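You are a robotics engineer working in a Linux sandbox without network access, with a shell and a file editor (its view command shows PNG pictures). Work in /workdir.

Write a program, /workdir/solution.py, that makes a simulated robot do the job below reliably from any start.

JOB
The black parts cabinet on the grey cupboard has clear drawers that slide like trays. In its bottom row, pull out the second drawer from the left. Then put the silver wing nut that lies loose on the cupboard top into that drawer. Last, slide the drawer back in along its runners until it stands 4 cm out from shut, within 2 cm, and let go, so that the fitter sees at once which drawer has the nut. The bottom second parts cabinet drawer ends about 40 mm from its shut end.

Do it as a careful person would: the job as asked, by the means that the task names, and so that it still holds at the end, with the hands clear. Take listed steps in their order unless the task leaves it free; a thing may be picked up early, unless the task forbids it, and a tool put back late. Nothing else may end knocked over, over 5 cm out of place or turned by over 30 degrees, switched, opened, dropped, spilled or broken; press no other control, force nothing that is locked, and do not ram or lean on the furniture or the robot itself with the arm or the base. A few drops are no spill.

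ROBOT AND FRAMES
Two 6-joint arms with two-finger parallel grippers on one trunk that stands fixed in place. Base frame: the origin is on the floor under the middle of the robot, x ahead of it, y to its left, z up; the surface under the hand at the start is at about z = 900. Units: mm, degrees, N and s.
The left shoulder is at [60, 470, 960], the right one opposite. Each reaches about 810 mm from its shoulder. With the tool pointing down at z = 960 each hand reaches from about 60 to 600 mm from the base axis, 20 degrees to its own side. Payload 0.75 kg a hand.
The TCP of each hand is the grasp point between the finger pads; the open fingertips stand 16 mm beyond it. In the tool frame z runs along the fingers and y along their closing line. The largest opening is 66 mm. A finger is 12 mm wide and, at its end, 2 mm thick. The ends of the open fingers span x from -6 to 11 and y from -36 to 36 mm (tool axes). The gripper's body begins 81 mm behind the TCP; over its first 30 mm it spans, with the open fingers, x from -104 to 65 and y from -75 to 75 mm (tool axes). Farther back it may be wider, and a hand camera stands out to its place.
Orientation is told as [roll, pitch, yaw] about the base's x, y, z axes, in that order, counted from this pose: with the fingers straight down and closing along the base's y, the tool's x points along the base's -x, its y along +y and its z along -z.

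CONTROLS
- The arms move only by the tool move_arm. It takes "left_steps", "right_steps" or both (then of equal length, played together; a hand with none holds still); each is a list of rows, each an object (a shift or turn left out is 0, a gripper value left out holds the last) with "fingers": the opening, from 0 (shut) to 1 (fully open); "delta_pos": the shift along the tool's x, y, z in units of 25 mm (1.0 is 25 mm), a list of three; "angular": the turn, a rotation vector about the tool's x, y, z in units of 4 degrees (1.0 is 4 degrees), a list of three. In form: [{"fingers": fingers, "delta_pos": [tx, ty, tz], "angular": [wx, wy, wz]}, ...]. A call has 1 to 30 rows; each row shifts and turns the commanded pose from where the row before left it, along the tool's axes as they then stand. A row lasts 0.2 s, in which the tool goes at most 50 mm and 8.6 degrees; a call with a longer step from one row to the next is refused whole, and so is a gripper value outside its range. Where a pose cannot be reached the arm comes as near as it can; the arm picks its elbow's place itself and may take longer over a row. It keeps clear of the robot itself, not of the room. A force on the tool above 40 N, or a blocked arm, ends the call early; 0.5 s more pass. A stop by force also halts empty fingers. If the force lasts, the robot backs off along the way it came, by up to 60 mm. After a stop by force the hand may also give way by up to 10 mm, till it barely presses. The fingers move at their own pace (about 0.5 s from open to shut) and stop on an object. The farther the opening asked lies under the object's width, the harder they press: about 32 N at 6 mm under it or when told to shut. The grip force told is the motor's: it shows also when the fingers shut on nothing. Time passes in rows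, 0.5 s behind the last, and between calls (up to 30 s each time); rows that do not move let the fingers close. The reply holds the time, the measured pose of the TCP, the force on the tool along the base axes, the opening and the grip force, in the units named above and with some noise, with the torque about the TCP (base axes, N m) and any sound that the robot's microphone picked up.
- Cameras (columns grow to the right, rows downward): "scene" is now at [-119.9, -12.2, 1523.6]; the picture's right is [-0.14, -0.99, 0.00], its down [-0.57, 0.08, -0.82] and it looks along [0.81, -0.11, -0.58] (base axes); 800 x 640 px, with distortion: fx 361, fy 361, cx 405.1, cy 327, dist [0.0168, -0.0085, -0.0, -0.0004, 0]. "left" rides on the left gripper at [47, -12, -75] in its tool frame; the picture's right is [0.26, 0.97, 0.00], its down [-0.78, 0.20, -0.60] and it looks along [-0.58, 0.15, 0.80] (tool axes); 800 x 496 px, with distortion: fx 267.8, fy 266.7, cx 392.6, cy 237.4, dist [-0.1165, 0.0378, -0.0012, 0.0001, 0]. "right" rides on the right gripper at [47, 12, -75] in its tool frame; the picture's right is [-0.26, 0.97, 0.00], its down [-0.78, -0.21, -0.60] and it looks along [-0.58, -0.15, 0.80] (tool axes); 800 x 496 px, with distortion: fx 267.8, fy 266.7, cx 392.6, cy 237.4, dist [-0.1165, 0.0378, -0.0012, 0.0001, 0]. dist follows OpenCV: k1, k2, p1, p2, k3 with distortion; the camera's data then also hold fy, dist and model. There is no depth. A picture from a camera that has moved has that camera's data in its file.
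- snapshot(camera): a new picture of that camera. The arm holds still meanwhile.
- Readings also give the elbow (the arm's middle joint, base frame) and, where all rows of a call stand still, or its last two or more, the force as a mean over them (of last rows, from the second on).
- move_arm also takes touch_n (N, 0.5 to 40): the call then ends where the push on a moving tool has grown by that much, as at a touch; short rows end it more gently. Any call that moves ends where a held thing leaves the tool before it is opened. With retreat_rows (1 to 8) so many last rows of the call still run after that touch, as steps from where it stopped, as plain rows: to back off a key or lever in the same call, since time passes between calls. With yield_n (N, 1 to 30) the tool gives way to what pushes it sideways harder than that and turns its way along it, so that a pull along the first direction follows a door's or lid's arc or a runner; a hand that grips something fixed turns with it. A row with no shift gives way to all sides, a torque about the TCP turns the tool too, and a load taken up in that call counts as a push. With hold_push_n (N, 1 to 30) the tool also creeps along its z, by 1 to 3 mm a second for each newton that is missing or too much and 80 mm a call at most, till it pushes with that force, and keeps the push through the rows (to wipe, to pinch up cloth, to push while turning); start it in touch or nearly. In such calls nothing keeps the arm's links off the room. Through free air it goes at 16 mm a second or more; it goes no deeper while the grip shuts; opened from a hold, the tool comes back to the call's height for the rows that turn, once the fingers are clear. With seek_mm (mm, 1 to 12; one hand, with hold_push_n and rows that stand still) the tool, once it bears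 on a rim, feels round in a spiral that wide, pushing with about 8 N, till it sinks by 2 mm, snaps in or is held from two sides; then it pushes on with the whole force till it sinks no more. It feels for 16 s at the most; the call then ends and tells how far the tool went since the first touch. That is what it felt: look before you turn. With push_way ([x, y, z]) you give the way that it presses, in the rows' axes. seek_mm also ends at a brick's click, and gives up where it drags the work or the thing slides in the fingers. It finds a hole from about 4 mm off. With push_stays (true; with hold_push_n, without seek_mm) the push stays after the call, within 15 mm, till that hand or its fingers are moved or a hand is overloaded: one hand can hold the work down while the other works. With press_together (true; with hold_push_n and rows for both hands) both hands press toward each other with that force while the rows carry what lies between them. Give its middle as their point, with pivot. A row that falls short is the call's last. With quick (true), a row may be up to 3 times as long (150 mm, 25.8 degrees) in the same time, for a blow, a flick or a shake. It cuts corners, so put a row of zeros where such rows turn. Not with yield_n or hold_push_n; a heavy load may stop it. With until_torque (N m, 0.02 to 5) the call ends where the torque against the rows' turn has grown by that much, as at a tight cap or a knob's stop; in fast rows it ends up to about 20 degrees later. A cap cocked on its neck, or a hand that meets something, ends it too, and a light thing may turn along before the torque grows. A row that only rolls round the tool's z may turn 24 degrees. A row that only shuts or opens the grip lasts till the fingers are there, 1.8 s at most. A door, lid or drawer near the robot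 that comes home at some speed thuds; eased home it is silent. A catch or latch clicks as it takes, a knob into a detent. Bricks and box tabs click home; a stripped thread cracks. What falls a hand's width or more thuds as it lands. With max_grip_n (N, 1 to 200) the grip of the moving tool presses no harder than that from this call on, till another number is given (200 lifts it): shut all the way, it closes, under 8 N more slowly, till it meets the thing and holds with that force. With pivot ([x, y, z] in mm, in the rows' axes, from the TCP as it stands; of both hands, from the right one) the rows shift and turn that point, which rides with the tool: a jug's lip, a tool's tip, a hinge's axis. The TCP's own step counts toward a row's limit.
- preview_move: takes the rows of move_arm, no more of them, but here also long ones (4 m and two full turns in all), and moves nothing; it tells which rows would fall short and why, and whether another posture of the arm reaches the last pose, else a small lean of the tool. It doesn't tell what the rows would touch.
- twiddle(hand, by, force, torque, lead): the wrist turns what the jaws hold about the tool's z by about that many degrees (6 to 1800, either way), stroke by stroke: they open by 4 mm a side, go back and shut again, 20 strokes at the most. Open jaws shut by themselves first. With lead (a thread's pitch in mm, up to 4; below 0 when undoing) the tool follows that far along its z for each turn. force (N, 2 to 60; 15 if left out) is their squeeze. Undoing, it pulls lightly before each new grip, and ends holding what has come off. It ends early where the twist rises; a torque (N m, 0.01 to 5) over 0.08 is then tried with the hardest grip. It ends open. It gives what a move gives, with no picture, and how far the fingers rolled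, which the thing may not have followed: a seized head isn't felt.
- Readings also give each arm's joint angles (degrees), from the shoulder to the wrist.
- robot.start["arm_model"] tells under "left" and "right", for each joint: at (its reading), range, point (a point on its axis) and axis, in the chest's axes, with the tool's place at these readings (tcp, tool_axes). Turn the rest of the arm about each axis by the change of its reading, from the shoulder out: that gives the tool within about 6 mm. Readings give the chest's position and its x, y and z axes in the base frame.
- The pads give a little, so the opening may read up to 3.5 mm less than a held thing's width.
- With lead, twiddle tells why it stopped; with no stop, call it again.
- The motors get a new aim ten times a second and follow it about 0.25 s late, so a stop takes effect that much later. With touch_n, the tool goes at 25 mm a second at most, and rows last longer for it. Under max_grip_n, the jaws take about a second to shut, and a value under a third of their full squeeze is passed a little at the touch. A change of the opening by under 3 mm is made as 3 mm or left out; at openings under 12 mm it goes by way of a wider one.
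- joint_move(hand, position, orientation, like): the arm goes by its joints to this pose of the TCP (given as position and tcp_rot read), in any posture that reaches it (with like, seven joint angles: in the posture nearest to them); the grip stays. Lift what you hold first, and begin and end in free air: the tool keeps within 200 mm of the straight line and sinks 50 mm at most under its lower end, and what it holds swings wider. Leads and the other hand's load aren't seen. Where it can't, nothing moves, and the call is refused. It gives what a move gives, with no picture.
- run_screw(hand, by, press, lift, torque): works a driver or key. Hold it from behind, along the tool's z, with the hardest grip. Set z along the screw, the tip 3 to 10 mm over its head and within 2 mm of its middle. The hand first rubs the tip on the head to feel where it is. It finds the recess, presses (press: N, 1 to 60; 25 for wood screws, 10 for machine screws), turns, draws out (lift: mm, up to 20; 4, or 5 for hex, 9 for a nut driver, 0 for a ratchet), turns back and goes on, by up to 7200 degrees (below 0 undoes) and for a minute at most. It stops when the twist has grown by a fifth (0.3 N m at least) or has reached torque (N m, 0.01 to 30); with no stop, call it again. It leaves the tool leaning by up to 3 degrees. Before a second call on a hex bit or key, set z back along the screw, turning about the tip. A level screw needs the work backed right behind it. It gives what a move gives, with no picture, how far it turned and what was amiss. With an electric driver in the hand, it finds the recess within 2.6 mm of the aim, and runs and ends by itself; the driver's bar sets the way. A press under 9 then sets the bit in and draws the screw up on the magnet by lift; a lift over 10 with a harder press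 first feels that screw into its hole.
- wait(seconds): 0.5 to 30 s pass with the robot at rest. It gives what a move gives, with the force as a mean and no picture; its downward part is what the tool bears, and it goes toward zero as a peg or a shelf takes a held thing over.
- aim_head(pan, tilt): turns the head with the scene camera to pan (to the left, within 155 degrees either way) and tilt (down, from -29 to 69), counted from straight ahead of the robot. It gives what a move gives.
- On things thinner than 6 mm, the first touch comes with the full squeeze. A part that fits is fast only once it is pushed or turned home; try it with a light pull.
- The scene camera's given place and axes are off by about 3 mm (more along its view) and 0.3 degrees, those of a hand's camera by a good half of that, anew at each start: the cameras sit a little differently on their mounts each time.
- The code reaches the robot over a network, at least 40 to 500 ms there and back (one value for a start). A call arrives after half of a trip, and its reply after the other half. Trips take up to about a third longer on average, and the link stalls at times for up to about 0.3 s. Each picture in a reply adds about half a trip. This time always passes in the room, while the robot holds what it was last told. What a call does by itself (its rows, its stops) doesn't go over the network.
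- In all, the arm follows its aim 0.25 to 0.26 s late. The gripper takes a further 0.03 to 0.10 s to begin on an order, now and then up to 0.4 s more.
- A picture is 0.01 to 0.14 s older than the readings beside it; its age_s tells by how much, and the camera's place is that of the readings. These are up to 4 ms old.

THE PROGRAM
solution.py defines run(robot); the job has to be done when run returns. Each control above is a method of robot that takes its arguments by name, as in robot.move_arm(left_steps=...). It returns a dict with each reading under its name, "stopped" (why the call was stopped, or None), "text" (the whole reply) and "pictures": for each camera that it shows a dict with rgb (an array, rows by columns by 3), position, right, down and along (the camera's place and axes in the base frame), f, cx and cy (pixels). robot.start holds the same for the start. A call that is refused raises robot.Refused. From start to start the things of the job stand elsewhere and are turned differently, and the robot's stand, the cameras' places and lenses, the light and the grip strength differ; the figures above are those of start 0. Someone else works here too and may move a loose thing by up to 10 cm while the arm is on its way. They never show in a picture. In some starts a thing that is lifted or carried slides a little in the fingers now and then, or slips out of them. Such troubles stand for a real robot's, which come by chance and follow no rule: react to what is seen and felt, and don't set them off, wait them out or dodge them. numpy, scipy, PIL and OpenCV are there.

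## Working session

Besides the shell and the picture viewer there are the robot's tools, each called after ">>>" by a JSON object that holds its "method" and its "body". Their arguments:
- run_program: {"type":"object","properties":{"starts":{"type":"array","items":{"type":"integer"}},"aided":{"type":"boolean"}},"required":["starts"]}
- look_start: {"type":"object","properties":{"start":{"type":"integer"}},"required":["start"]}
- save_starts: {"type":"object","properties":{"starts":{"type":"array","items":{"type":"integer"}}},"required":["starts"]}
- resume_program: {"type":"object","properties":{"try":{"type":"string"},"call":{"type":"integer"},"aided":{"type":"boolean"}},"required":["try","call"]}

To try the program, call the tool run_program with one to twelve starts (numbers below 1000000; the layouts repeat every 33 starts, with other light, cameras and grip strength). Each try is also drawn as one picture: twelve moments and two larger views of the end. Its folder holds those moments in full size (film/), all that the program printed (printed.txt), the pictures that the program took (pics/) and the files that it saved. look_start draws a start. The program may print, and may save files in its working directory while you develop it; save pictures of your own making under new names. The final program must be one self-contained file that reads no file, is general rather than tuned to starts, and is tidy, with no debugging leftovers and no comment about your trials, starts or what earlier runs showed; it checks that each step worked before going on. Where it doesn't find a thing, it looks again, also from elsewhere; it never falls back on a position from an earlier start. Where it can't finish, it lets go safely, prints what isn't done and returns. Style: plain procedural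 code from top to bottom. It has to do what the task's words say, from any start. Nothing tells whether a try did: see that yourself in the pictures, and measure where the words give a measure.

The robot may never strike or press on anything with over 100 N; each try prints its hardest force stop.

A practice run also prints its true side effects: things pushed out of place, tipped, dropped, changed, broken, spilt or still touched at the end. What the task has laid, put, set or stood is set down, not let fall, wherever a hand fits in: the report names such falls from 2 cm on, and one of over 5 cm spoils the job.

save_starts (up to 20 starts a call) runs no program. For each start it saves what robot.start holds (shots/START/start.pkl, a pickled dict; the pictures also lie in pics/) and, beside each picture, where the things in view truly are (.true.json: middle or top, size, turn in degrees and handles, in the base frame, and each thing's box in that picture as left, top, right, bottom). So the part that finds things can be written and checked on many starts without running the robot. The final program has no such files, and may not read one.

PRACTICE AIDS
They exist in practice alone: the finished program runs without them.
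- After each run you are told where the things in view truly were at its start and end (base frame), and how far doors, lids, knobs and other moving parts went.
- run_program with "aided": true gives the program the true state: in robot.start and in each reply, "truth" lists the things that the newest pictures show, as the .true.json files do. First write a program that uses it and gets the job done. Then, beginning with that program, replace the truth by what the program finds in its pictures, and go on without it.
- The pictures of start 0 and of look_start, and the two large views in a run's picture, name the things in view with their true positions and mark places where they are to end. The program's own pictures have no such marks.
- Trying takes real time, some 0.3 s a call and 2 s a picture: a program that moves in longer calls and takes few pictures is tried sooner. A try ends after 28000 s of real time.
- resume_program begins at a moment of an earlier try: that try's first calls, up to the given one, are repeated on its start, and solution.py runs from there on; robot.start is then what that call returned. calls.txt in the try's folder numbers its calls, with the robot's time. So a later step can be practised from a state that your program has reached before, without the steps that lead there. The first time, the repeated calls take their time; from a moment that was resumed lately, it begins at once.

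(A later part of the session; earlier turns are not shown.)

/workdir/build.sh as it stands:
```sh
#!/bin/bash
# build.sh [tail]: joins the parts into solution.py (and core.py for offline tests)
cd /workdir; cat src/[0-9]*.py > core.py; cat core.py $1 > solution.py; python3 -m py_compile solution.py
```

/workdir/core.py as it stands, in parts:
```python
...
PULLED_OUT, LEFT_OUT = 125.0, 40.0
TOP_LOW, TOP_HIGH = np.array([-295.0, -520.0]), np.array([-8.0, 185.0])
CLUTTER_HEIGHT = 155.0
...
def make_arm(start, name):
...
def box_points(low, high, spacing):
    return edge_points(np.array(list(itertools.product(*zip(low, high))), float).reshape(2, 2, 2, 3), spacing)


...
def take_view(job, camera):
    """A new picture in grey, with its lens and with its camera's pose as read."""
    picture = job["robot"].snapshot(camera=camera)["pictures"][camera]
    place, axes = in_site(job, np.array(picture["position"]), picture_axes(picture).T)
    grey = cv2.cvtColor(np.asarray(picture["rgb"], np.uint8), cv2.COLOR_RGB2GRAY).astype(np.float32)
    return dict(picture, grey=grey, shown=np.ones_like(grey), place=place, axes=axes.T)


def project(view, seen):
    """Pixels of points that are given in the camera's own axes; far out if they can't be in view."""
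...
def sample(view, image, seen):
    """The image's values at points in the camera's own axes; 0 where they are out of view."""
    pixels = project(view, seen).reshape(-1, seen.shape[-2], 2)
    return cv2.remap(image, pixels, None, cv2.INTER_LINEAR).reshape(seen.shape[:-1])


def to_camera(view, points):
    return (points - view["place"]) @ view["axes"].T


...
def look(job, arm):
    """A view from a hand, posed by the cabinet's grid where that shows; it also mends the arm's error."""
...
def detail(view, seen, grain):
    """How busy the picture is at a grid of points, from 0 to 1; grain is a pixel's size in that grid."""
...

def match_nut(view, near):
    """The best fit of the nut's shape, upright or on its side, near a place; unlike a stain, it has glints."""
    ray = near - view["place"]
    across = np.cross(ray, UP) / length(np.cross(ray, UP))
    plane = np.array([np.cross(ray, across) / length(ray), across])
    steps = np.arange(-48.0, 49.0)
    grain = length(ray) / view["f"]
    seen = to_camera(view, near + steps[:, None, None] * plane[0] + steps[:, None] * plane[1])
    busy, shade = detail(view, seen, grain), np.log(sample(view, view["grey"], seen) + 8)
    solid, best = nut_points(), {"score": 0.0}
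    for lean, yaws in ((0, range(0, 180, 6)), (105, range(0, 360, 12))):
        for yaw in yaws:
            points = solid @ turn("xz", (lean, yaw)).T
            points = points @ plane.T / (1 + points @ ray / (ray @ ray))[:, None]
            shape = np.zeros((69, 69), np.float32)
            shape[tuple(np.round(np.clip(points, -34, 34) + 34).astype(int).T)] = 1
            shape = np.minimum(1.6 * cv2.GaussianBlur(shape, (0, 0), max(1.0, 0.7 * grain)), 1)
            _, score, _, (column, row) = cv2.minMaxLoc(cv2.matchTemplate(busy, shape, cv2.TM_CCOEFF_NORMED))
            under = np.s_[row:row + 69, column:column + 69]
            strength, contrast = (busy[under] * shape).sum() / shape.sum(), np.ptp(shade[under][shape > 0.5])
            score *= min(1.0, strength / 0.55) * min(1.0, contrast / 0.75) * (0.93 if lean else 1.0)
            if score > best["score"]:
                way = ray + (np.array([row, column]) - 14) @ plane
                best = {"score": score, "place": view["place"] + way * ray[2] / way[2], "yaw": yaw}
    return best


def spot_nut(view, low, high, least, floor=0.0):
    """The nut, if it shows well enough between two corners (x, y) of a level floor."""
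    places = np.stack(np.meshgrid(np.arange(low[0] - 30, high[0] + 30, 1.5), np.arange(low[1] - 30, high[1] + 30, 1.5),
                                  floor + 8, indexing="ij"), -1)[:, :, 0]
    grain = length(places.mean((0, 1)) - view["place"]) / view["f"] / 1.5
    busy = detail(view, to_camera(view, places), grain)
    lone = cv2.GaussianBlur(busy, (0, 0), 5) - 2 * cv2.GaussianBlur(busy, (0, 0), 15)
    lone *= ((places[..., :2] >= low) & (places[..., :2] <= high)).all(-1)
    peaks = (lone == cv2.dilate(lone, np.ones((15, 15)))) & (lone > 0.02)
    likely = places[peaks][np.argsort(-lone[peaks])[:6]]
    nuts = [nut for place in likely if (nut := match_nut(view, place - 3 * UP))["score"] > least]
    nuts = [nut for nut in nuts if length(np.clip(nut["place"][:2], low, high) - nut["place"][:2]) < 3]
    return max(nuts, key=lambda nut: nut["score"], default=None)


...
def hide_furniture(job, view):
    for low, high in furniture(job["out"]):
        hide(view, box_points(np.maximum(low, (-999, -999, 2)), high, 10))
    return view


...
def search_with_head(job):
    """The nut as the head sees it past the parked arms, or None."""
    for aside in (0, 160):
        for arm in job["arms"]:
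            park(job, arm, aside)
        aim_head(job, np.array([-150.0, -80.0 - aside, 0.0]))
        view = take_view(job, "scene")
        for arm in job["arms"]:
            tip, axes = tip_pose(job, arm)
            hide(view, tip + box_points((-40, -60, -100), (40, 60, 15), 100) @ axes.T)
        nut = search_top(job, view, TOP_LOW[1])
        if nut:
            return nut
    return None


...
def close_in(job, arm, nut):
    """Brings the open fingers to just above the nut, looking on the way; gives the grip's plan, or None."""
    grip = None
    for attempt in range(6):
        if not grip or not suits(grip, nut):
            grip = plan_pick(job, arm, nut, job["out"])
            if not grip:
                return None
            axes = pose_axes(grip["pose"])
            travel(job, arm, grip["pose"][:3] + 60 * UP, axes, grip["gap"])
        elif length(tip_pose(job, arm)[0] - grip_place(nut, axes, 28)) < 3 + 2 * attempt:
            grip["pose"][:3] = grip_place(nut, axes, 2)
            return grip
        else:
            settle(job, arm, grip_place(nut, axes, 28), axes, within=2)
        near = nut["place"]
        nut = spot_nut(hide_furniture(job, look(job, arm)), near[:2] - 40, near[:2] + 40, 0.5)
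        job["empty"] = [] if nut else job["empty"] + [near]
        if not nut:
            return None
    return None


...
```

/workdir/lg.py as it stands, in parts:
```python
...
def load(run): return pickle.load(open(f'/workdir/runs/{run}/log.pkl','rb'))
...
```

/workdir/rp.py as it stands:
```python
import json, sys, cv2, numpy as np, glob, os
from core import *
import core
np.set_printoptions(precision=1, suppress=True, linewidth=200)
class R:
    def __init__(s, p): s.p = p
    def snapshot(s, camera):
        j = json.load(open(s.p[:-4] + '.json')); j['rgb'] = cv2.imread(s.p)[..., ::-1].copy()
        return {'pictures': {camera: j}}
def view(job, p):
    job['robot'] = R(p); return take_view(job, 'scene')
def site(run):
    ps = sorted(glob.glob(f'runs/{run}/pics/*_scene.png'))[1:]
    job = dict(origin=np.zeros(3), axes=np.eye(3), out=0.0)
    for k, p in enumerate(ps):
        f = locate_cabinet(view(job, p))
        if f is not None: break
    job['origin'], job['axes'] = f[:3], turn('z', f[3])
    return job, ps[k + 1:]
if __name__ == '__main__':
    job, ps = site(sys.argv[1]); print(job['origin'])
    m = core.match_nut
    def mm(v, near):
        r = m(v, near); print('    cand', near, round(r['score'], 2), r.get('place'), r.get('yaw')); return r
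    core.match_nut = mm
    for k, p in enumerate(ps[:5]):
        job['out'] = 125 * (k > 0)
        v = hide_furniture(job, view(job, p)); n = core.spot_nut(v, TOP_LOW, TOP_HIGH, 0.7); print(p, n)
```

```bash
cd /workdir && python3 rp.py 023_start321 2>&1 | cut -c1-200; rm -f pics/z.png; python3 - <<'EOF'
from rp import *
job, ps = site('023_start321')
ims=[]
for p in ps[:7]:
    v=view(job,p)
    c=project(v,to_camera(v,(np.array([[382,162,905.]])-job['origin'])@job['axes']))[0].astype(int)
    im=cv2.imread(p)[c[1]-30:c[1]+30,c[0]-40:c[0]+40]
    ims.append(cv2.resize(im,None,fx=4,fy=4,interpolation=cv2.INTER_CUBIC))
ims.append(ims[0]*0)
top=np.vstack([np.hstack(ims[:4]),np.hstack(ims[4:8])])
h=[cv2.resize(cv2.imread(f'runs/023_start321/pics/{n}.png'),(640,397)) for n in ('077_left','108_left')]
cv2.imwrite('pics/z.png',np.vstack([top,np.hstack(h)]))
print((np.array([[382,162,905.]])-job['origin'])@job['axes'])
EOF
```

```text
[568.2  19.8 901.5]
    cand [-151.   -56.5    5. ] 0.84 [-148.4  -58.7    5. ] 108
    cand [-200.5 -460.     5. ] 0.32 [-197.6 -461.2    5. ] 138
    cand [ -95.5 -451.     5. ] 0.39 [ -91.6 -453.8    5. ] 126
    cand [-253.   71.    5.] 0.13 [-248.1   72.1    5. ] 18
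    cand [ -62.5 -478.     5. ] 0.33 [ -79.8 -463.3    5. ] 132
    cand [ -38.5 -371.5    5. ] 0.3 [ -31.4 -375.2    5. ] 174
runs/023_start321/pics/007_scene.png {'score': 0.8405107855796814, 'place': array([-148.4,  -58.7,    5. ]), 'yaw': 108}
    cand [-212.5   87.5    5. ] 0.81 [-208.5   87.4    5. ] 168
    cand [-200.5 -460.     5. ] 0.4 [-197.6 -461.2    5. ] 138
    cand [ -94.  -452.5    5. ] 0.38 [ -90.8 -453.5    5. ] 120
    cand [ -37. -373.    5.] 0.32 [ -37. -373.    5.] 174
    cand [ -62.5 -478.     5. ] 0.32 [ -79.8 -463.3    5. ] 126
    cand [ -31. -502.    5.] 0.28 [ -49.4 -487.6    5. ] 162
runs/023_start321/pics/052_scene.png {'score': 0.8116603493690491, 'place': array([-208.5,   87.4,    5. ]), 'yaw': 168}
    cand [-211.    87.5    5. ] 0.82 [-208.2   87.1    5. ] 168
    cand [-200.5 -458.5    5. ] 0.32 [-198.2 -460.5    5. ] 132
    cand [ -94.  -452.5    5. ] 0.38 [ -90.1 -455.3    5. ] 126
    cand [ -35.5 -373.     5. ] 0.33 [ -32.7 -374.5    5. ] 174
    cand [ -31. -502.    5.] 0.29 [ -50.  -488.4    5. ] 132
    cand [ -64.  -476.5    5. ] 0.33 [ -81.2 -461.8    5. ] 144
runs/023_start321/pics/074_scene.png {'score': 0.8190533518791199, 'place': array([-208.2,   87.1,    5. ]), 'yaw': 168}
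    cand [-200.5 -458.5    5. ] 0.35 [-197.1 -461.4    5. ] 138
    cand [-188.5  143.     5. ] 0.62 [-187.9  145.3    5. ] 162
    cand [ -94.  -452.5    5. ] 0.38 [ -90.1 -455.3    5. ] 126
    cand [ -34.  -374.5    5. ] 0.3 [ -28.3 -377.5    5. ] 6
    cand [ -64.  -476.5    5. ] 0.35 [ -81.8 -462.6    5. ] 144
    cand [-253.    72.5    5. ] 0.1 [-247.9   72.6    5. ] 18
runs/023_start321/pics/081_scene.png None
    cand [-200.5 -458.5    5. ] 0.4 [-198.2 -460.4    5. ] 138
    cand [-190.  143.    5.] 0.59 [-189.1  144.4    5. ] 168
    cand [ -95.5 -451.     5. ] 0.35 [ -90.2 -454.5    5. ] 126
    cand [ -38.5 -371.5    5. ] 0.31 [ -37.1 -372.2    5. ] 174
    cand [-254.5   71.     5. ] 0.13 [-249.3   71.3    5. ] 12
    cand [ -64.  -473.5    5. ] 0.32 [ -82.5 -461.1    5. ] 138
runs/023_start321/pics/086_scene.png None
[[-184.7  144.1    3.5]]
```

View /workdir/pics/z.png

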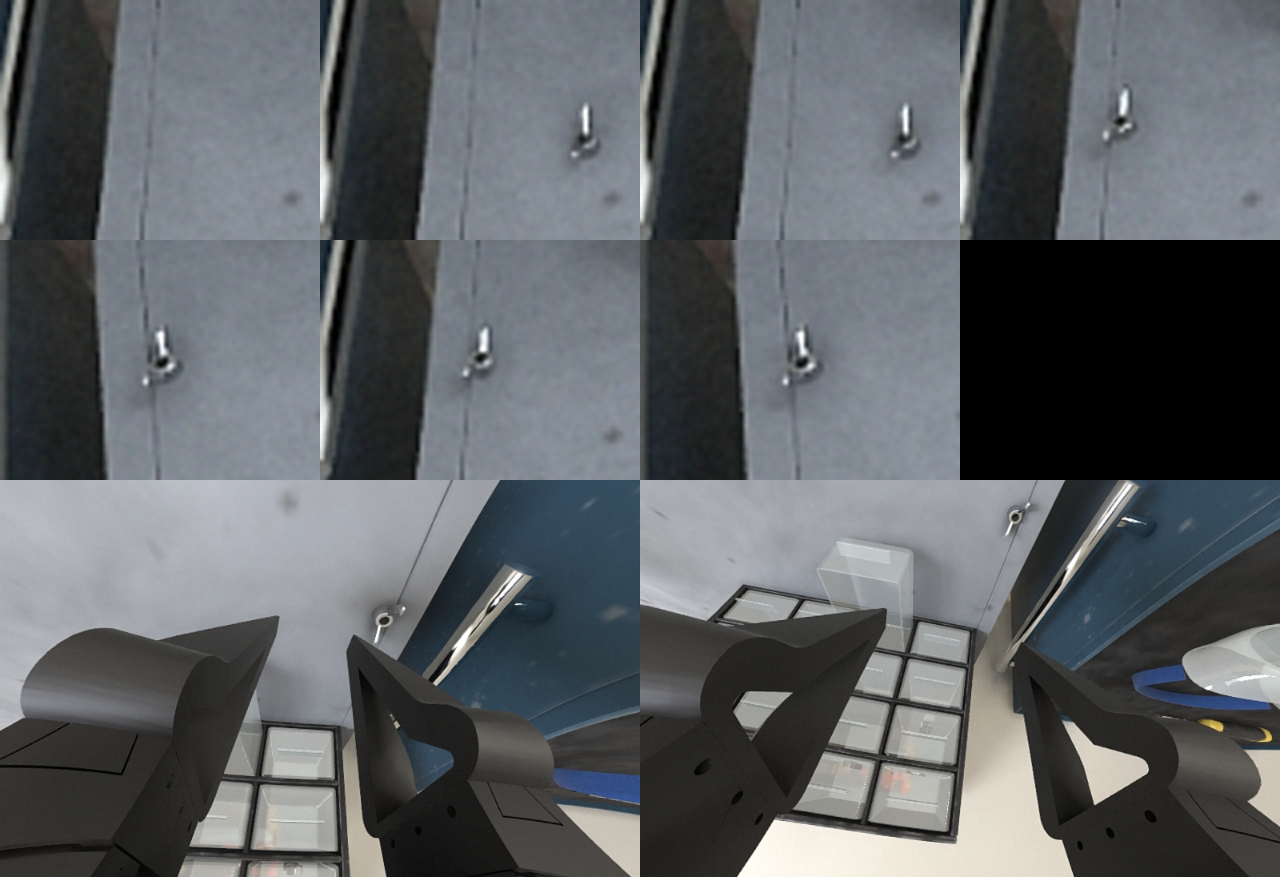

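```bash
cd /workdir && cat cands.py; ls runs/*/log.pkl | wc -l; nproc; ls runs | sed 's/_start.*//' | sort | uniq -c | paste -sd' '
```

```text
import pickle, glob, json, sys, cv2, numpy as np
from multiprocessing import Pool
import core
from core import *
import rp
def feats(v, c):
    near = c['place']; ray = near - v['place']
    across = np.cross(ray, UP) / length(np.cross(ray, UP)); plane = np.array([np.cross(ray, across) / length(ray), across])
    st = np.arange(-34., 35.); g = sample(v, v['grey'], to_camera(v, near + st[:, None, None] * plane[0] + st[:, None] * plane[1]))
    s = np.log(g + 8); r = np.hypot(st[:, None], st); bg = np.median(s[r > 24])
    return dict(hi=float(s[r < 20].max() - bg), lo=float(bg - s[r < 20].min()), bg=float(np.exp(bg) - 8), px=float(length(ray) / v['f']), patch=g.astype(np.uint8))
def cands(v, tn, tag):
    out = []; m = core.match_nut
    def mm(v, near):
        r = m(v, near)
        if r['score'] > 0.5: out.append(dict(r, tag=tag, true=bool(tn is not None and length(r['place'][:2] - tn[:2]) < 22), **feats(v, r)))
        return r
    core.match_nut = mm
    core.spot_nut(v, TOP_LOW, TOP_HIGH, 0.7); core.match_nut = m
    return out
def do_run(run):
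    out = []
    for k, (tag, v, j) in enumerate(pickle.load(open(run + '/log.pkl', 'rb'))):
        if tag != 'scene' or not j['origin'].any() or not j.get('truth'): continue
        v = dict(v, grey=cv2.cvtColor(np.asarray(v['rgb'], np.uint8), cv2.COLOR_RGB2GRAY).astype(np.float32), shown=v['shown'].astype(np.float32))
        tn = [np.array(a['centre']) - j['origin'] for a in j['truth'] if a['name'] == 'wing nut']
        out += cands(hide_furniture(dict(out=j['out']), v), tn[0] if tn else None, f'{run[5:]}:{k}')
    return out
def do_shot(s):
    st = pickle.load(open(f'shots/{s}/start.pkl', 'rb'))
    class R:
        def snapshot(self, camera): return st
    job = dict(origin=np.zeros(3), axes=np.eye(3), out=0.0, robot=R())
    f = locate_cabinet(take_view(job, 'scene'))
    if f is None: return []
    job['origin'], job['axes'] = f[:3], turn('z', f[3])
    T = json.load(open(glob.glob(f'shots/{s}/pics/*scene.true.json')[0]))
    T = T if isinstance(T, list) else [x for y in T.values() if isinstance(y, list) for x in y]
    tn = [np.array(a['centre']) - job['origin'] for a in T if a['name'] == 'wing nut']
    return cands(hide_furniture(job, take_view(job, 'scene')), tn[0] if tn else None, f'shot{s}')
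def do_plain(run):
    job, ps = rp.site(run[5:]); out = []
    for k, p in enumerate(ps[:4]):
        job['out'] = 125.
        c = cands(hide_furniture(job, rp.view(job, p)), None, f'{run[5:]}:{k}')
        for x in c: x['true'] = None
        out += c
    return out
def do(a): return globals()[a[0]](a[1])
if __name__ == '__main__':
    jobs = [('do_run', r[:-8]) for r in sorted(glob.glob('runs/01*/log.pkl') + glob.glob('runs/009*/log.pkl'))] + [('do_shot', s) for s in range(40)] + [('do_plain', r) for r in sorted(glob.glob('runs/014*'))]
    with Pool(4) as p: res = sum(p.map(do, jobs, 1), [])
    pickle.dump(res, open('cands.pkl', 'wb')); print(len(res))
46
2
      1 002       1 004       3 005       2 006       1 007       2 008       2 009       6 010       6 011       6 012       6 013      12 014       6 015      12 016       1 017       1 018       1 019       1 020       3 021       4 022      12 023
```

>>> {"method": "save_starts", "body": {"starts": [321]}}

```text
shots/321: start.pkl, pics/000_scene.true.json, pics/000_right.true.json, pics/000_left.true.json
```

```bash
cd /workdir && cat > mkviews.py <<'EOF'
import pickle, glob, json, cv2, numpy as np, sys
import core, rp
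from core import *
def slim(v): return {k: (np.asarray(x, np.uint8) if k in ('shown', 'grey') else x) for k, x in v.items() if k != 'rgb'}
V = []
for lp in sorted(glob.glob('runs/01*/log.pkl') + glob.glob('runs/02*/log.pkl')):
    for k, (tag, v, j) in enumerate(pickle.load(open(lp, 'rb'))):
        if not j['origin'].any() or not j.get('truth'): continue
        tn = [(np.array(a['centre']) - j['origin']) @ j['axes'] for a in j['truth'] if a['name'] == 'wing nut']
        v = dict(v, grey=cv2.cvtColor(np.asarray(v['rgb'], np.uint8), cv2.COLOR_RGB2GRAY))
        V.append(dict(name=f'{lp[5:-8]}:{k}', cam=tag, v=slim(v), out=j['out'], nut=tn[0] if tn else None))
# start 321
st = pickle.load(open('shots/321/start.pkl', 'rb'))
job, ps = rp.site('023_start321'); job['out'] = 125.
arms = {n: make_arm(st, n) for n in ('left', 'right')}
for p in sorted(glob.glob('runs/023_start321/pics/*.png')):
    n, cam = p.split('/')[-1][:-4].split('_'); n = int(n)
    if n < 7: continue
    job['robot'] = rp.R(p); job['reply'] = {cam + '_finger_gap': 36 if n < 80 else 66}
    v = take_view(job, cam) if cam == 'scene' else look(job, arms[cam])
    if n > 76: V.append(dict(name=f'321:{n}', cam=cam, v=slim(v), out=125., nut=np.array([-186., 144, 10])))
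pickle.dump(V, open('views.pkl', 'wb')); print(len(V), sum(x['cam'] == 'scene' for x in V))
EOF
python3 mkviews.py; ls -la views.pkl; free -g | head -2
```

```text
892 124
-rw-r--r-- 1 agent agent 737179195 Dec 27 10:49 views.pkl
               total        used        free      shared  buff/cache   available
Mem:               3           0           1           0           2           3
```

```bash
cd /workdir && mkdir -p vw && python3 - <<'EOF'
import pickle, os
V = pickle.load(open('views.pkl', 'rb'))
for i, x in enumerate(V): pickle.dump(x, open(f'vw/{i:04d}_{x["cam"]}.pkl', 'wb'))
os.remove('views.pkl')
EOF
python3 - <<'EOF'
p='/workdir/src/40_nut.py'
s=open(p).read()
s=s.replace('''def match_nut(view, near):''','''def without_lines(busy, cell):
    """Takes edges and seams out: what goes on straight to both sides, farther than the nut is long."""
    near, far = int(20 / cell), int(44 / cell)
    lines = np.zeros_like(busy)
    for angle in np.radians(np.arange(0, 180, 5)):
        ray = np.zeros((2 * far + 1, 2 * far + 1), np.float32)
        ray[tuple(np.round(far + np.outer([np.sin(angle), np.cos(angle)], np.arange(near, far))).astype(int))] = 1
        ahead, behind = (cv2.filter2D(busy, -1, side / side.sum()) for side in (ray, ray[::-1, ::-1]))
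        lines = np.maximum(lines, np.minimum(ahead, behind))
    return np.maximum(busy - lines, 0)


def match_nut(view, near):''')
s=s.replace('''    steps = np.arange(-48.0, 49.0)
''','''    steps = np.arange(-80.0, 81.0)
''')
s=s.replace('''    busy, shade = detail(view, seen, grain), np.log(sample(view, view["grey"], seen) + 8)
''','''    middle = np.s_[32:-32, 32:-32]
    busy = without_lines(detail(view, seen, grain), 1.0)[middle]
    shade = np.log(sample(view, view["grey"], seen[middle]) + 8)
''')
s=s.replace('''    busy = detail(view, to_camera(view, places), grain)
''','''    busy = without_lines(detail(view, to_camera(view, places), grain), 1.5)
''')
open(p,'w').write(s)
EOF
./build.sh; cat > ev.py <<'EOF'
import pickle, glob, sys, cv2, numpy as np, time
from multiprocessing import Pool
cv2.setNumThreads(1)
M = {}
for n in sys.argv[2:]:
    M[n] = {}; exec(open(n).read(), M[n])
def load(p):
    x = pickle.load(open(p, 'rb')); v = x['v']
    x['v'] = dict(v, grey=v['grey'].astype(np.float32), shown=v['shown'].astype(np.float32)); return x
def do(p):
    r = {}
    for n, g in M.items():
        x = load(p); v = g['hide_furniture'](dict(out=x['out']), x['v']); c = []
        m = g['match_nut']
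        def mm(v, near): q = m(v, near); c.append(q); return q
        g['match_nut'] = mm; t = time.time()
        g['spot_nut'](v, (-295, -520 if x['cam'] == 'scene' else -293), g['TOP_HIGH'], 0.7); g['match_nut'] = m
        c = [q for q in c if 'place' in q]; tn = x['nut']
        ok = lambda q: tn is not None and np.linalg.norm(q['place'][:2] - tn[:2]) < 25
        T = max([q for q in c if ok(q)], key=lambda q: q['score'], default=None); F = max([q for q in c if not ok(q)], key=lambda q: q['score'], default=None)
        r[n] = (T, F, time.time() - t)
    return x['name'], x['cam'], x['nut'], float(v['place'][2]), r
if __name__ == '__main__':
    ps = sorted(glob.glob('vw/*.pkl'))
    if sys.argv[1] == '321': ps = [p for p in ps[-40:] if load(p)['name'].startswith('321')]
    elif sys.argv[1] == 'scene': ps = [p for p in ps if 'scene' in p]
    elif sys.argv[1] == 'hand': ps = [p for p in ps if 'scene' not in p][::3]
    with Pool(2) as pool: res = pool.map(do, ps, 1)
    pickle.dump(res, open(f'ev_{sys.argv[1]}.pkl', 'wb'))
    f = lambda q: f"{q['score']:.2f} {q['place'][:2].round()}" if q else '-'
    if sys.argv[1] == '321':
        for name, cam, tn, z, r in res: print(name, cam, *[f"| T {f(a)} F {f(b)} {t:.1f}s" for a, b, t in r.values()])
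EOF
time python3 ev.py 321 final_v3.py core.py
```

```text
321:77 left | T 0.48 [-188.  145.] F 0.34 [-146. -104.] 0.4s | T 0.60 [-189.  144.] F 0.37 [-146. -104.] 1.7s
321:81 scene | T 0.62 [-188.  145.] F 0.38 [ -90. -455.] 0.4s | T 0.84 [-188.  144.] F 0.37 [ -98. -450.] 1.6s
321:86 scene | T 0.59 [-189.  144.] F 0.40 [-198. -460.] 0.4s | T 0.77 [-189.  144.] F 0.47 [ -2. 170.] 1.6s
321:91 left | T - F 0.11 [-10. 186.] 0.4s | T - F 0.10 [-35. 154.] 1.3s
321:93 left | T - F 0.08 [ -98. -253.] 0.3s | T - F 0.18 [ -3. 164.] 1.7s
321:96 left | T - F 0.04 [ -55. -221.] 0.1s | T - F 0.16 [ -6. 165.] 1.2s
321:100 right | T 0.42 [-175.  158.] F 0.06 [ -18. -234.] 0.3s | T 0.61 [-176.  160.] F 0.61 [ 15. 207.] 1.4s
321:102 right | T - F 0.13 [-126.  193.] 0.2s | T - F 0.39 [  1. 195.] 1.8s
321:104 right | T 0.46 [-188.  141.] F 0.20 [-264.  162.] 0.3s | T 0.64 [-187.  139.] F 0.24 [-131.  176.] 1.5s
321:108 left | T 0.61 [-185.  144.] F 0.19 [  6. 169.] 0.4s | T 0.69 [-185.  143.] F 0.14 [-88. 174.] 1.5s
321:110 left | T 0.57 [-189.  143.] F 0.42 [  5. 169.] 0.3s | T 0.74 [-187.  142.] F 0.23 [-296.  167.] 1.4s
321:114 right | T - F 0.12 [  1. 181.] 0.2s | T - F 0.12 [ -0. 181.] 0.9s
321:116 right | T 0.54 [-181.  137.] F 0.47 [-106.  198.] 0.4s | T 0.61 [-184.  134.] F 0.57 [-106.  197.] 1.5s
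321:120 scene | T 0.62 [-189.  144.] F 0.43 [ -90. -455.] 0.3s | T 0.86 [-189.  145.] F 0.44 [ -97. -450.] 1.4s
321:124 scene | T 0.58 [-188.  144.] F 0.41 [-198. -461.] 0.3s | T 0.76 [-189.  143.] F 0.52 [  2. 169.] 1.6s
321:129 left | T - F 0.11 [-55. 146.] 0.2s | T - F 0.18 [ -0. 196.] 1.2s
321:131 left | T - F 0.08 [-114.  152.] 0.2s | T - F 0.19 [ -6. 164.] 1.4s
321:133 left | T - F 0.11 [-106.  162.] 0.1s | T - F 0.18 [  4. 167.] 1.2s
321:137 right | T - F 0.03 [ -97. -261.] 0.2s | T - F 0.40 [ -1. 196.] 1.7s
321:139 right | T 0.46 [-190.  140.] F 0.20 [-262.  161.] 0.3s | T 0.66 [-189.  139.] F 0.25 [-256.  164.] 1.4s
321:143 left | T 0.60 [-185.  144.] F 0.23 [  6. 169.] 0.3s | T 0.70 [-187.  143.] F 0.18 [-86. 175.] 1.4s
321:145 left | T 0.56 [-189.  143.] F 0.38 [  3. 169.] 0.4s | T 0.70 [-187.  142.] F 0.21 [-295.  166.] 1.7s
321:149 right | T - F 0.10 [  6. 190.] 0.2s | T - F 0.09 [  6. 191.] 1.0s
321:151 right | T 0.54 [-180.  137.] F 0.48 [-110.  198.] 0.4s | T 0.59 [-184.  134.] F 0.58 [-108.  198.] 1.8s
real	0m22.549s
user	0m42.309s
sys	0m0.394s
```

```bash
cd /workdir && time python3 ev.py scene final_v3.py core.py && time python3 ev.py hand final_v3.py core.py; cat > evs.py <<'EOF'
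import pickle, numpy as np, sys
for kind in sys.argv[1:]:
    res = pickle.load(open(f'ev_{kind}.pkl', 'rb'))
    for n in res[0][4]:
        on = [(r[n][0]['score'] if r[n][0] else 0, name) for name, cam, tn, z, r in res if tn is not None and tn[2] < 16 and (r[n][0] or cam == 'scene')]
        s = np.array([a for a, _ in on])
        print(kind, n, 'true n', len(s), 'pct', np.percentile(s, [0, 5, 10, 25, 50, 90]).round(2), 'lowest', [(round(a, 2), b) for a, b in sorted(on)[:6]])
        fa = sorted([(round(float(r[n][1]['score']), 2), name, r[n][1]['place'][:2].round().tolist(), round(z)) for name, cam, tn, z, r in res if r[n][1] and (tn is None or tn[2] < 26)], reverse=True)
        print('   false', *fa[:12], sep='\n      ')
EOF
python3 evs.py scene hand
```

```text
scene final_v3.py true n 121 pct [0.58 0.77 0.79 0.82 0.85 0.89] lowest [(0.58, '321:124'), (0.59, '321:86'), (0.62, '321:81'), (0.62, '321:120'), (0.76, '015_start119:8'), (0.77, '011_start27:10')]
   false
      (0.58, '015_start119:8', [-37.0, -411.0], 612)
      (0.56, '012_start63:6', [-238.0, 174.0], 601)
      (0.55, '010_start5:6', [-68.0, -459.0], 605)
      (0.54, '015_start119:1', [-21.0, -442.0], 612)
      (0.54, '012_start63:1', [-238.0, 174.0], 601)
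      (0.53, '015_start86:7', [-24.0, -470.0], 616)
      (0.53, '013_start10:6', [-178.0, 172.0], 605)
      (0.53, '011_start32:7', [-123.0, 174.0], 602)
      (0.53, '010_start20:6', [-13.0, -335.0], 613)
      (0.52, '015_start86:9', [-21.0, -366.0], 616)
      (0.52, '015_start86:1', [-15.0, -329.0], 616)
      (0.52, '015_start119:6', [-30.0, -322.0], 612)
scene core.py true n 121 pct [0.76 0.78 0.8  0.82 0.85 0.89] lowest [(0.76, '321:124'), (0.77, '321:86'), (0.77, '011_start27:10'), (0.77, '022_start7:22'), (0.78, '011_start32:11'), (0.78, '011_start32:7')]
   false
      (0.8, '015_start86:9', [-20.0, -366.0], 616)
      (0.79, '015_start86:7', [-21.0, -354.0], 616)
      (0.79, '015_start119:8', [-38.0, -409.0], 612)
      (0.78, '015_start119:6', [-35.0, -324.0], 612)
      (0.78, '010_start20:6', [-17.0, -339.0], 613)
      (0.77, '015_start86:1', [-20.0, -332.0], 616)
      (0.76, '022_start20:8', [-13.0, -338.0], 614)
      (0.76, '015_start53:7', [-26.0, -327.0], 615)
      (0.75, '015_start119:1', [-20.0, -326.0], 612)
      (0.75, '010_start20:1', [-23.0, -332.0], 613)
      (0.74, '015_start53:1', [-36.0, -322.0], 615)
      (0.73, '022_start20:1', [-21.0, -329.0], 614)
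hand final_v3.py true n 97 pct [0.26 0.57 0.67 0.75 0.79 0.85] lowest [(np.float32(0.26), '015_start53:2'), (np.float32(0.3), '015_start86:2'), (np.float32(0.46), '022_start9:25'), (np.float32(0.47), '012_start43:3'), (0.56, '321:145'), (0.57, '321:110')]
   false
      (0.81, '013_start6:5', [-111.0, 178.0], 65)
      (0.74, '022_start20:26', [10.0, 188.0], 54)
      (0.73, '013_start2:24', [-100.0, 175.0], 56)
      (0.72, '012_start52:10', [-108.0, 170.0], 77)
      (0.72, '010_start5:22', [9.0, 184.0], 55)
      (0.72, '010_start17:15', [-103.0, 184.0], 76)
      (0.69, '013_start6:9', [-16.0, 187.0], 54)
      (0.69, '011_start32:9', [-17.0, 187.0], 55)
      (0.68, '011_start7:4', [-16.0, 187.0], 54)
      (0.68, '011_start27:11', [-108.0, 180.0], 109)
      (0.68, '011_start16:4', [-17.0, 186.0], 55)
      (0.67, '021_start222:9', [-18.0, 184.0], 56)
hand core.py true n 97 pct [0.26 0.63 0.71 0.76 0.8  0.85] lowest [(np.float32(0.26), '015_start53:2'), (np.float32(0.3), '015_start86:2'), (np.float32(0.47), '022_start9:25'), (np.float32(0.48), '012_start43:3'), (np.float32(0.62), '012_start63:3'), (0.64, '011_start16:36')]
   false
      (0.82, '013_start6:5', [-112.0, 175.0], 65)
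      (0.76, '022_start20:26', [10.0, 188.0], 54)
      (0.74, '012_start52:10', [-108.0, 170.0], 77)
      (0.73, '013_start2:24', [-99.0, 175.0], 56)
      (0.73, '010_start5:22', [6.0, 181.0], 55)
      (0.73, '010_start17:15', [-103.0, 184.0], 76)
      (0.72, '022_start7:5', [-122.0, 193.0], 58)
      (0.72, '022_start20:23', [-96.0, 189.0], 56)
      (0.72, '013_start8:6', [-125.0, 192.0], 56)
      (0.72, '012_start49:5', [-126.0, 186.0], 58)
      (0.72, '010_start1:5', [-123.0, 194.0], 58)
      (0.71, '022_start24:21', [-152.0, 190.0], 56)
real	2m8.874s
user	4m11.444s
sys	0m2.140s

real	2m52.401s
user	5m37.190s
sys	0m3.108s
```

```bash
cd /workdir && rm -f pics/z.png; cat > evshow.py <<'EOF'
import pickle, glob, sys, cv2, numpy as np
from core import *
kind = sys.argv[1]
res = pickle.load(open(f'ev_{kind}.pkl', 'rb'))
ps = sorted(glob.glob('vw/*.pkl')); ps = [p for p in ps if 'scene' in p] if kind == 'scene' else [p for p in ps if 'scene' not in p][::3]
n = 'core.py'
fa = sorted([(float(r[n][1]['score']), i) for i, (name, cam, tn, z, r) in enumerate(res) if r[n][1] and (tn is None or tn[2] < 26)], reverse=True)
ims = []; seen = []
for s, i in fa:
    q = res[i][4][n][1]; key = (res[i][0].split(':')[0], (q['place'][:2] // 40).tolist())
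    if key in seen: continue
    seen.append(key)
    x = pickle.load(open(ps[i], 'rb')); v = x['v']
    c = project(v, to_camera(v, q['place'][None]))[0].astype(int)
    g = np.pad(np.dstack([v['grey'], v['grey'], np.where(v['shown'] > 0, v['grey'], 160)]), ((60, 60), (60, 60), (0, 0)))[c[1] + 10:c[1] + 110, c[0] + 7:c[0] + 113]
    im = cv2.resize(g, (212, 200), interpolation=cv2.INTER_CUBIC); cv2.circle(im, (106, 100), 25, (0, 255, 0), 1)
    cv2.putText(im, f"{s:.2f} {q['place'][:2].round()}", (2, 14), 0, 0.45, (0, 255, 255), 1); cv2.putText(im, res[i][0], (2, 194), 0, 0.4, (0, 255, 255), 1); ims.append(im)
    if len(ims) == 24: break
cv2.imwrite('pics/z.png', np.vstack([np.hstack(ims[k:k + 6]) for k in range(0, 24, 6)]))
EOF
python3 evshow.py scene
```

```text
(no output)
```

View /workdir/pics/z.png

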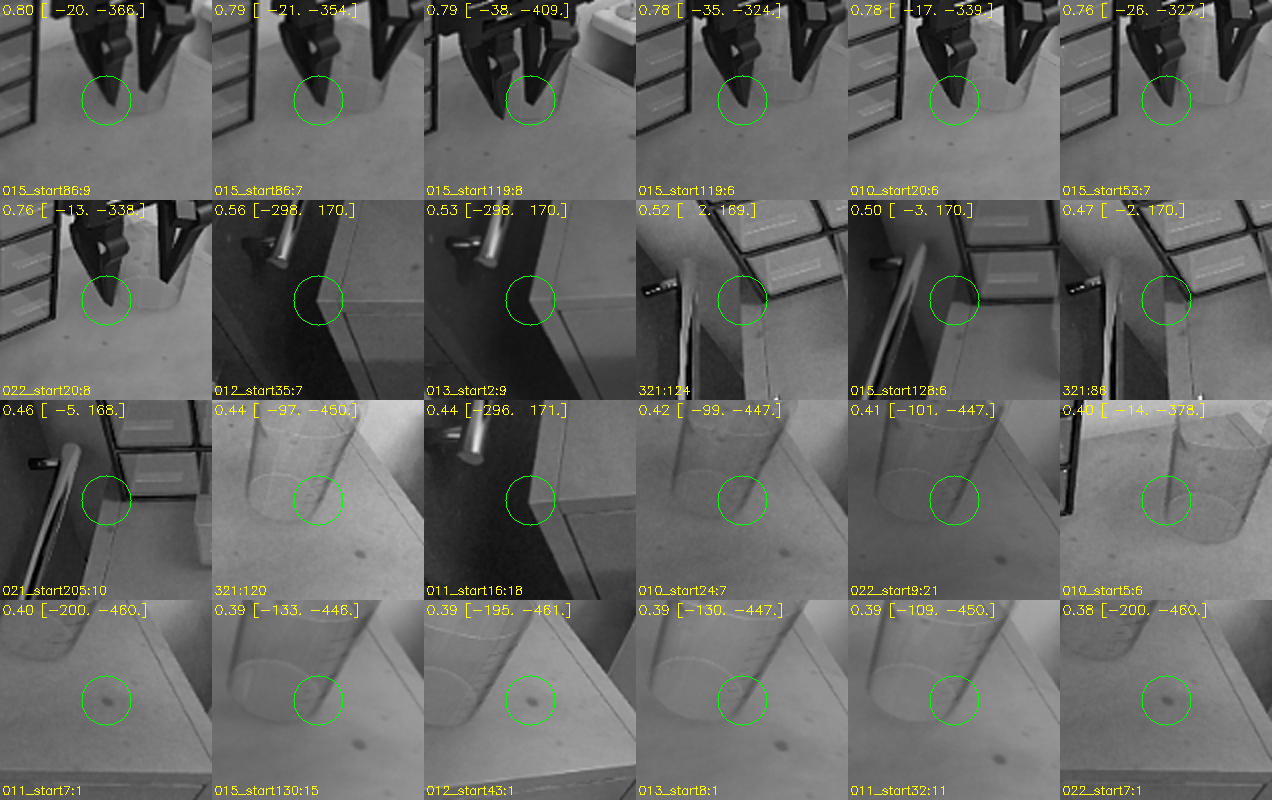

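```bash
cd /workdir && rm -f pics/z.png; python3 - <<'EOF'
import pickle, glob, cv2, numpy as np
from core import *
X = {}
for p in sorted(glob.glob('vw/*.pkl'))[-30:]:
    x = pickle.load(open(p, 'rb')); X[x['name']] = x['v']
ims=[]
for n in ('321:77','321:108','321:110','321:81'):
    v=X[n]; print(n, v['place'].round())
    im=cv2.cvtColor(v['grey'],cv2.COLOR_GRAY2BGR)
    im=np.clip((im/255.)**0.6*255,0,255).astype(np.uint8)
    if n=='321:81':
        im=im[200:448,50:450]; im=cv2.resize(im,None,fx=2,fy=2,interpolation=cv2.INTER_CUBIC)
    for x in range(0,800,100): cv2.line(im,(x,0),(x,8),(0,255,255)); cv2.putText(im,str(x),(x+2,20),0,0.4,(0,255,255))
    for y in range(0,496,100): cv2.line(im,(790,y),(799,y),(0,255,255)); cv2.putText(im,str(y),(760,y+4),0,0.4,(0,255,255))
    ims.append(im)
cv2.imwrite('pics/z.png',np.vstack([np.hstack(ims[:2]),np.hstack(ims[2:])]))
EOF
```

```text
321:77 [-271.   86.  140.]
321:108 [-278.   95.  240.]
321:110 [-399.   94.  245.]
321:81 [-698.  -25.  603.]
```

View /workdir/pics/z.png

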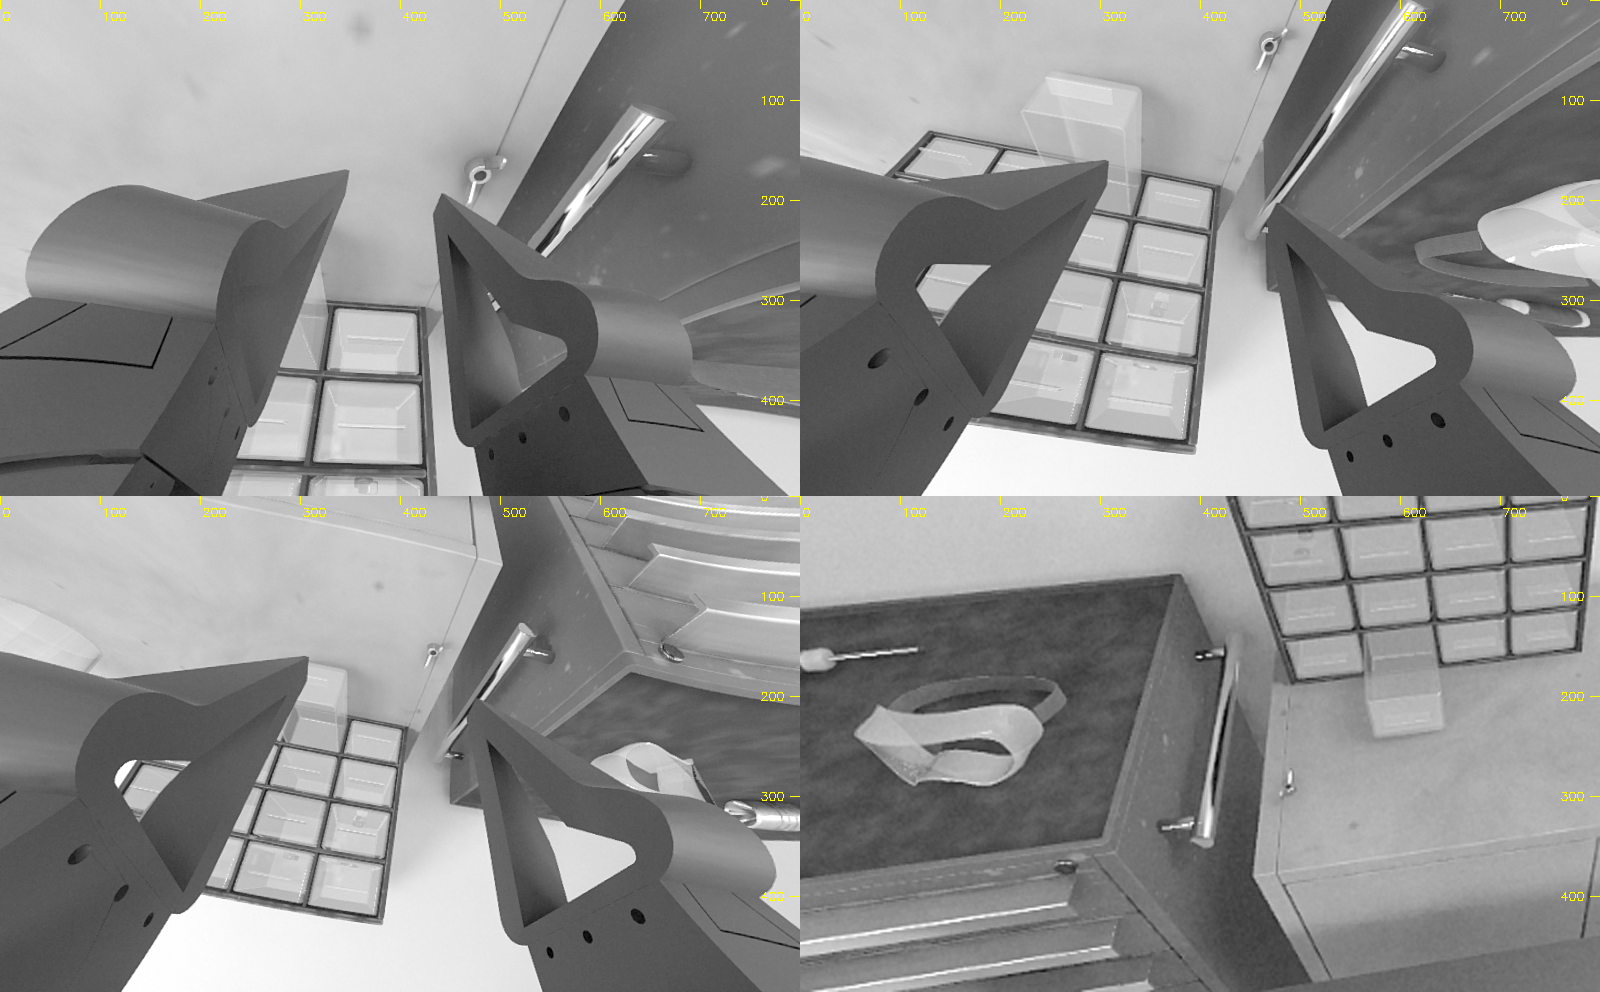

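```bash
cd /workdir && python3 - <<'EOF'
import pickle, glob, cv2, numpy as np
from core import *
from scipy.optimize import least_squares
X = {}
for p in sorted(glob.glob('vw/*.pkl'))[-30:]:
    x = pickle.load(open(p, 'rb')); X[x['name']] = x['v']
def tri(obs):
    f=lambda P: np.concatenate([project(X[n], to_camera(X[n], P[None]))[0].astype(float)-px for n,px in obs])
    r=least_squares(f,[-200.,230,0],diff_step=1e-3, x_scale=10); return r.x.round(), np.abs(r.fun).max().round(1)
S=lambda u,v:(50+u/2,200+v/2)
print('handle end', tri([('321:77',(650,113)),('321:108',(615,3)),('321:110',(527,131)),('321:81',S(403,346))]))
print('bracket base', tri([('321:77',(685,163)),('321:108',(640,60)),('321:110',(550,160)),('321:81',S(361,331))]))
print('tool cab corner', tri([('321:110',(632,172)),('321:81',S(300,338))]))
print('top corner', tri([('321:110',(502,70)),('321:81',S(453,380))]))
EOF
```

```text
handle end (array([-232.,  230.,    0.]), np.float64(8.0))
bracket base (array([-208.,  279.,    0.]), np.float64(5.4))
tool cab corner (array([-229.,  362.,    0.]), np.float64(10.6))
top corner (array([-293.,  174.,    0.]), np.float64(1.1))
```

```bash
cd /workdir && python3 - <<'EOF'
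import pickle, glob, cv2, numpy as np
from core import *
from scipy.optimize import least_squares
X = {}
for p in sorted(glob.glob('vw/*.pkl'))[-30:]:
    x = pickle.load(open(p, 'rb')); X[x['name']] = x['v']
def tri(obs):
    f=lambda P: np.concatenate([project(X[n], to_camera(X[n], P[None]-(0,0,900)))[0].astype(float)-px for n,px in obs])
    r=least_squares(f,[-200.,230,910],diff_step=1e-3); return (r.x-(0,0,900)).round(), np.abs(r.fun).max().round(1)
S=lambda u,v:(50+u/2,200+v/2)
print('handle end', tri([('321:77',(650,113)),('321:108',(615,3)),('321:110',(527,131)),('321:81',S(403,346))]))
print('bracket base', tri([('321:77',(685,163)),('321:108',(640,60)),('321:110',(550,160)),('321:81',S(361,331))]))
print('tool cab corner', tri([('321:110',(632,172)),('321:81',S(300,338))]))
print('top corner', tri([('321:110',(502,70)),('321:81',S(453,380))]))
res = pickle.load(open('ev_hand.pkl','rb'))
print(sorted([(round(float(r['core.py'][1]['score']),2), name, r['core.py'][1]['place'][:2].round().tolist(), round(z)) for name,cam,tn,z,r in res if r['core.py'][1] and r['core.py'][1]['place'][1]<168 and (tn is None or tn[2]<26)], reverse=True)[:12])
EOF
```

```text
handle end (array([-230.,  236.,   -8.]), np.float64(5.9))
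bracket base (array([-207.,  281.,   -2.]), np.float64(5.0))
tool cab corner (array([-271.,  303.,   63.]), np.float64(3.2))
top corner (array([-287.,  178.,  -13.]), np.float64(1.0))
[(0.65, '022_start24:4', [-295.0, -157.0], 91), (0.64, '013_start8:34', [-49.0, 154.0], 53), (0.61, '010_start24:4', [-292.0, -150.0], 88), (0.55, '011_start16:8', [-146.0, -196.0], 57), (0.55, '011_start16:36', [-142.0, -116.0], 41), (0.5, '012_start49:9', [-282.0, -214.0], 104), (0.47, '011_start32:5', [-61.0, -60.0], 34), (0.45, '015_start130:11', [-297.0, -311.0], 141), (0.44, '013_start10:8', [-222.0, 21.0], 99), (0.39, '021_start222:5', [-282.0, -142.0], 68), (0.39, '021_start222:13', [-166.0, -70.0], 103), (0.39, '012_start35:10', [-207.0, 31.0], 105)]
```

```bash
cd /workdir && python3 - <<'EOF'
p='src/10_head.py'; s=open(p).read()
s=s.replace("np.array([-8.0, 185.0])","np.array([-8.0, 164.0])"); open(p,'w').write(s)
p='src/70_job.py'; s=open(p).read()
s=s.replace("box_points((-40, -60, -100), (40, 60, 15), 100)","box_points((-45, -70, -110), (45, 70, 28), 100)")
s=s.replace('''        nut = spot_nut(hide_furniture(job, look(job, arm)), near[:2] - 40, near[:2] + 40, 0.5)
''','''        low, high = np.clip([near[:2] - 40, near[:2] + 40], TOP_LOW - 6, TOP_HIGH + 6)
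        nut = spot_nut(hide_furniture(job, look(job, arm)), low, high, 0.5)
''')
open(p,'w').write(s)
EOF
./build.sh; cat > evd.py <<'EOF'
import pickle, glob, sys, cv2, numpy as np
from multiprocessing import Pool
cv2.setNumThreads(1)
M = {}
for n in ('final_v3.py', 'core.py'):
    M[n] = {}; exec(open(n).read(), M[n])
def do(p):
    x = pickle.load(open(p, 'rb')); v = x['v']
    if x['out'] < 110 or not (-300 < v['place'][0] < -60 and abs(v['place'][1]) < 110 and v['place'][2] > 95): return None
    v = dict(v, grey=v['grey'].astype(np.float32), shown=v['shown'].astype(np.float32))
    tn = x['nut']; inside = tn is not None and tn[0] > -135 and abs(tn[1]) < 44
    r = [g['spot_nut'](v, (-4 - x['out'] + 8, -36), (0, 36), 0.3, 12.0) for g in M.values()]
    return x['name'], (None if tn is None else 'held' if tn[2] > 30 else 'in' if inside else 'out'), [round(float(q['score']), 2) if q else 0 for q in r], v['place'].round().tolist()
if __name__ == '__main__':
    with Pool(2) as pool: res = [r for r in pool.map(do, [p for p in sorted(glob.glob('vw/*.pkl')) if 'scene' not in p], 4) if r]
    pickle.dump(res, open('evd.pkl', 'wb'))
    for k in ('in', 'out', 'held', None):
        a = [r for r in res if r[1] == k]; print(k, len(a))
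        if k == 'in': print(sorted(r[2] for r in a if r[3][2] > 140))
        else: print(*sorted(a, key=lambda r: -r[2][1])[:8], sep='\n')
EOF
time python3 evd.py
```

```text
in 37
[[0.61, 0.7], [0.66, 0.75], [0.66, 0.77], [0.68, 0.75], [0.69, 0.78], [0.7, 0.79], [0.71, 0.7], [0.73, 0.8], [0.73, 0.8], [0.73, 0.8], [0.74, 0.77], [0.74, 0.8], [0.75, 0.82], [0.75, 0.82], [0.75, 0.83], [0.76, 0.78], [0.76, 0.82], [0.77, 0.83], [0.78, 0.82], [0.78, 0.82], [0.78, 0.83], [0.78, 0.84], [0.79, 0.82], [0.79, 0.83], [0.79, 0.84], [0.79, 0.84], [0.8, 0.82], [0.8, 0.84], [0.8, 0.85], [0.81, 0.82], [0.81, 0.84], [0.81, 0.84], [0.81, 0.84], [0.81, 0.85], [0.81, 0.85], [0.81, 0.86], [0.83, 0.85]]
out 87
('013_start6:13', 'out', [0.47, 0.47], [-264.0, 69.0, 137.0])
('010_start1:8', 'out', [0.36, 0.42], [-222.0, -14.0, 132.0])
('021_start205:16', 'out', [0.39, 0.4], [-241.0, -4.0, 139.0])
('010_start1:19', 'out', [0, 0], [-274.0, -98.0, 111.0])
('010_start17:8', 'out', [0, 0], [-214.0, -35.0, 109.0])
('010_start17:12', 'out', [0, 0], [-141.0, -11.0, 142.0])
('010_start20:7', 'out', [0, 0], [-250.0, -78.0, 143.0])
('010_start20:8', 'out', [0, 0], [-254.0, -79.0, 104.0])
held 116
('010_start24:17', 'held', [0.57, 0.44], [-142.0, -10.0, 104.0])
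('022_start24:17', 'held', [0.62, 0.42], [-145.0, -9.0, 104.0])
('013_start6:18', 'held', [0.49, 0.38], [-142.0, -11.0, 105.0])
('013_start11:13', 'held', [0.49, 0.37], [-140.0, -13.0, 104.0])
('011_start16:39', 'held', [0.45, 0.35], [-142.0, -10.0, 105.0])
('010_start20:11', 'held', [0.34, 0.33], [-141.0, 12.0, 105.0])
('010_start1:23', 'held', [0, 0.32], [-142.0, -12.0, 102.0])
('022_start7:29', 'held', [0.36, 0.32], [-142.0, -9.0, 107.0])
None 0

real	1m14.520s
user	2m25.583s
sys	0m0.761s
```

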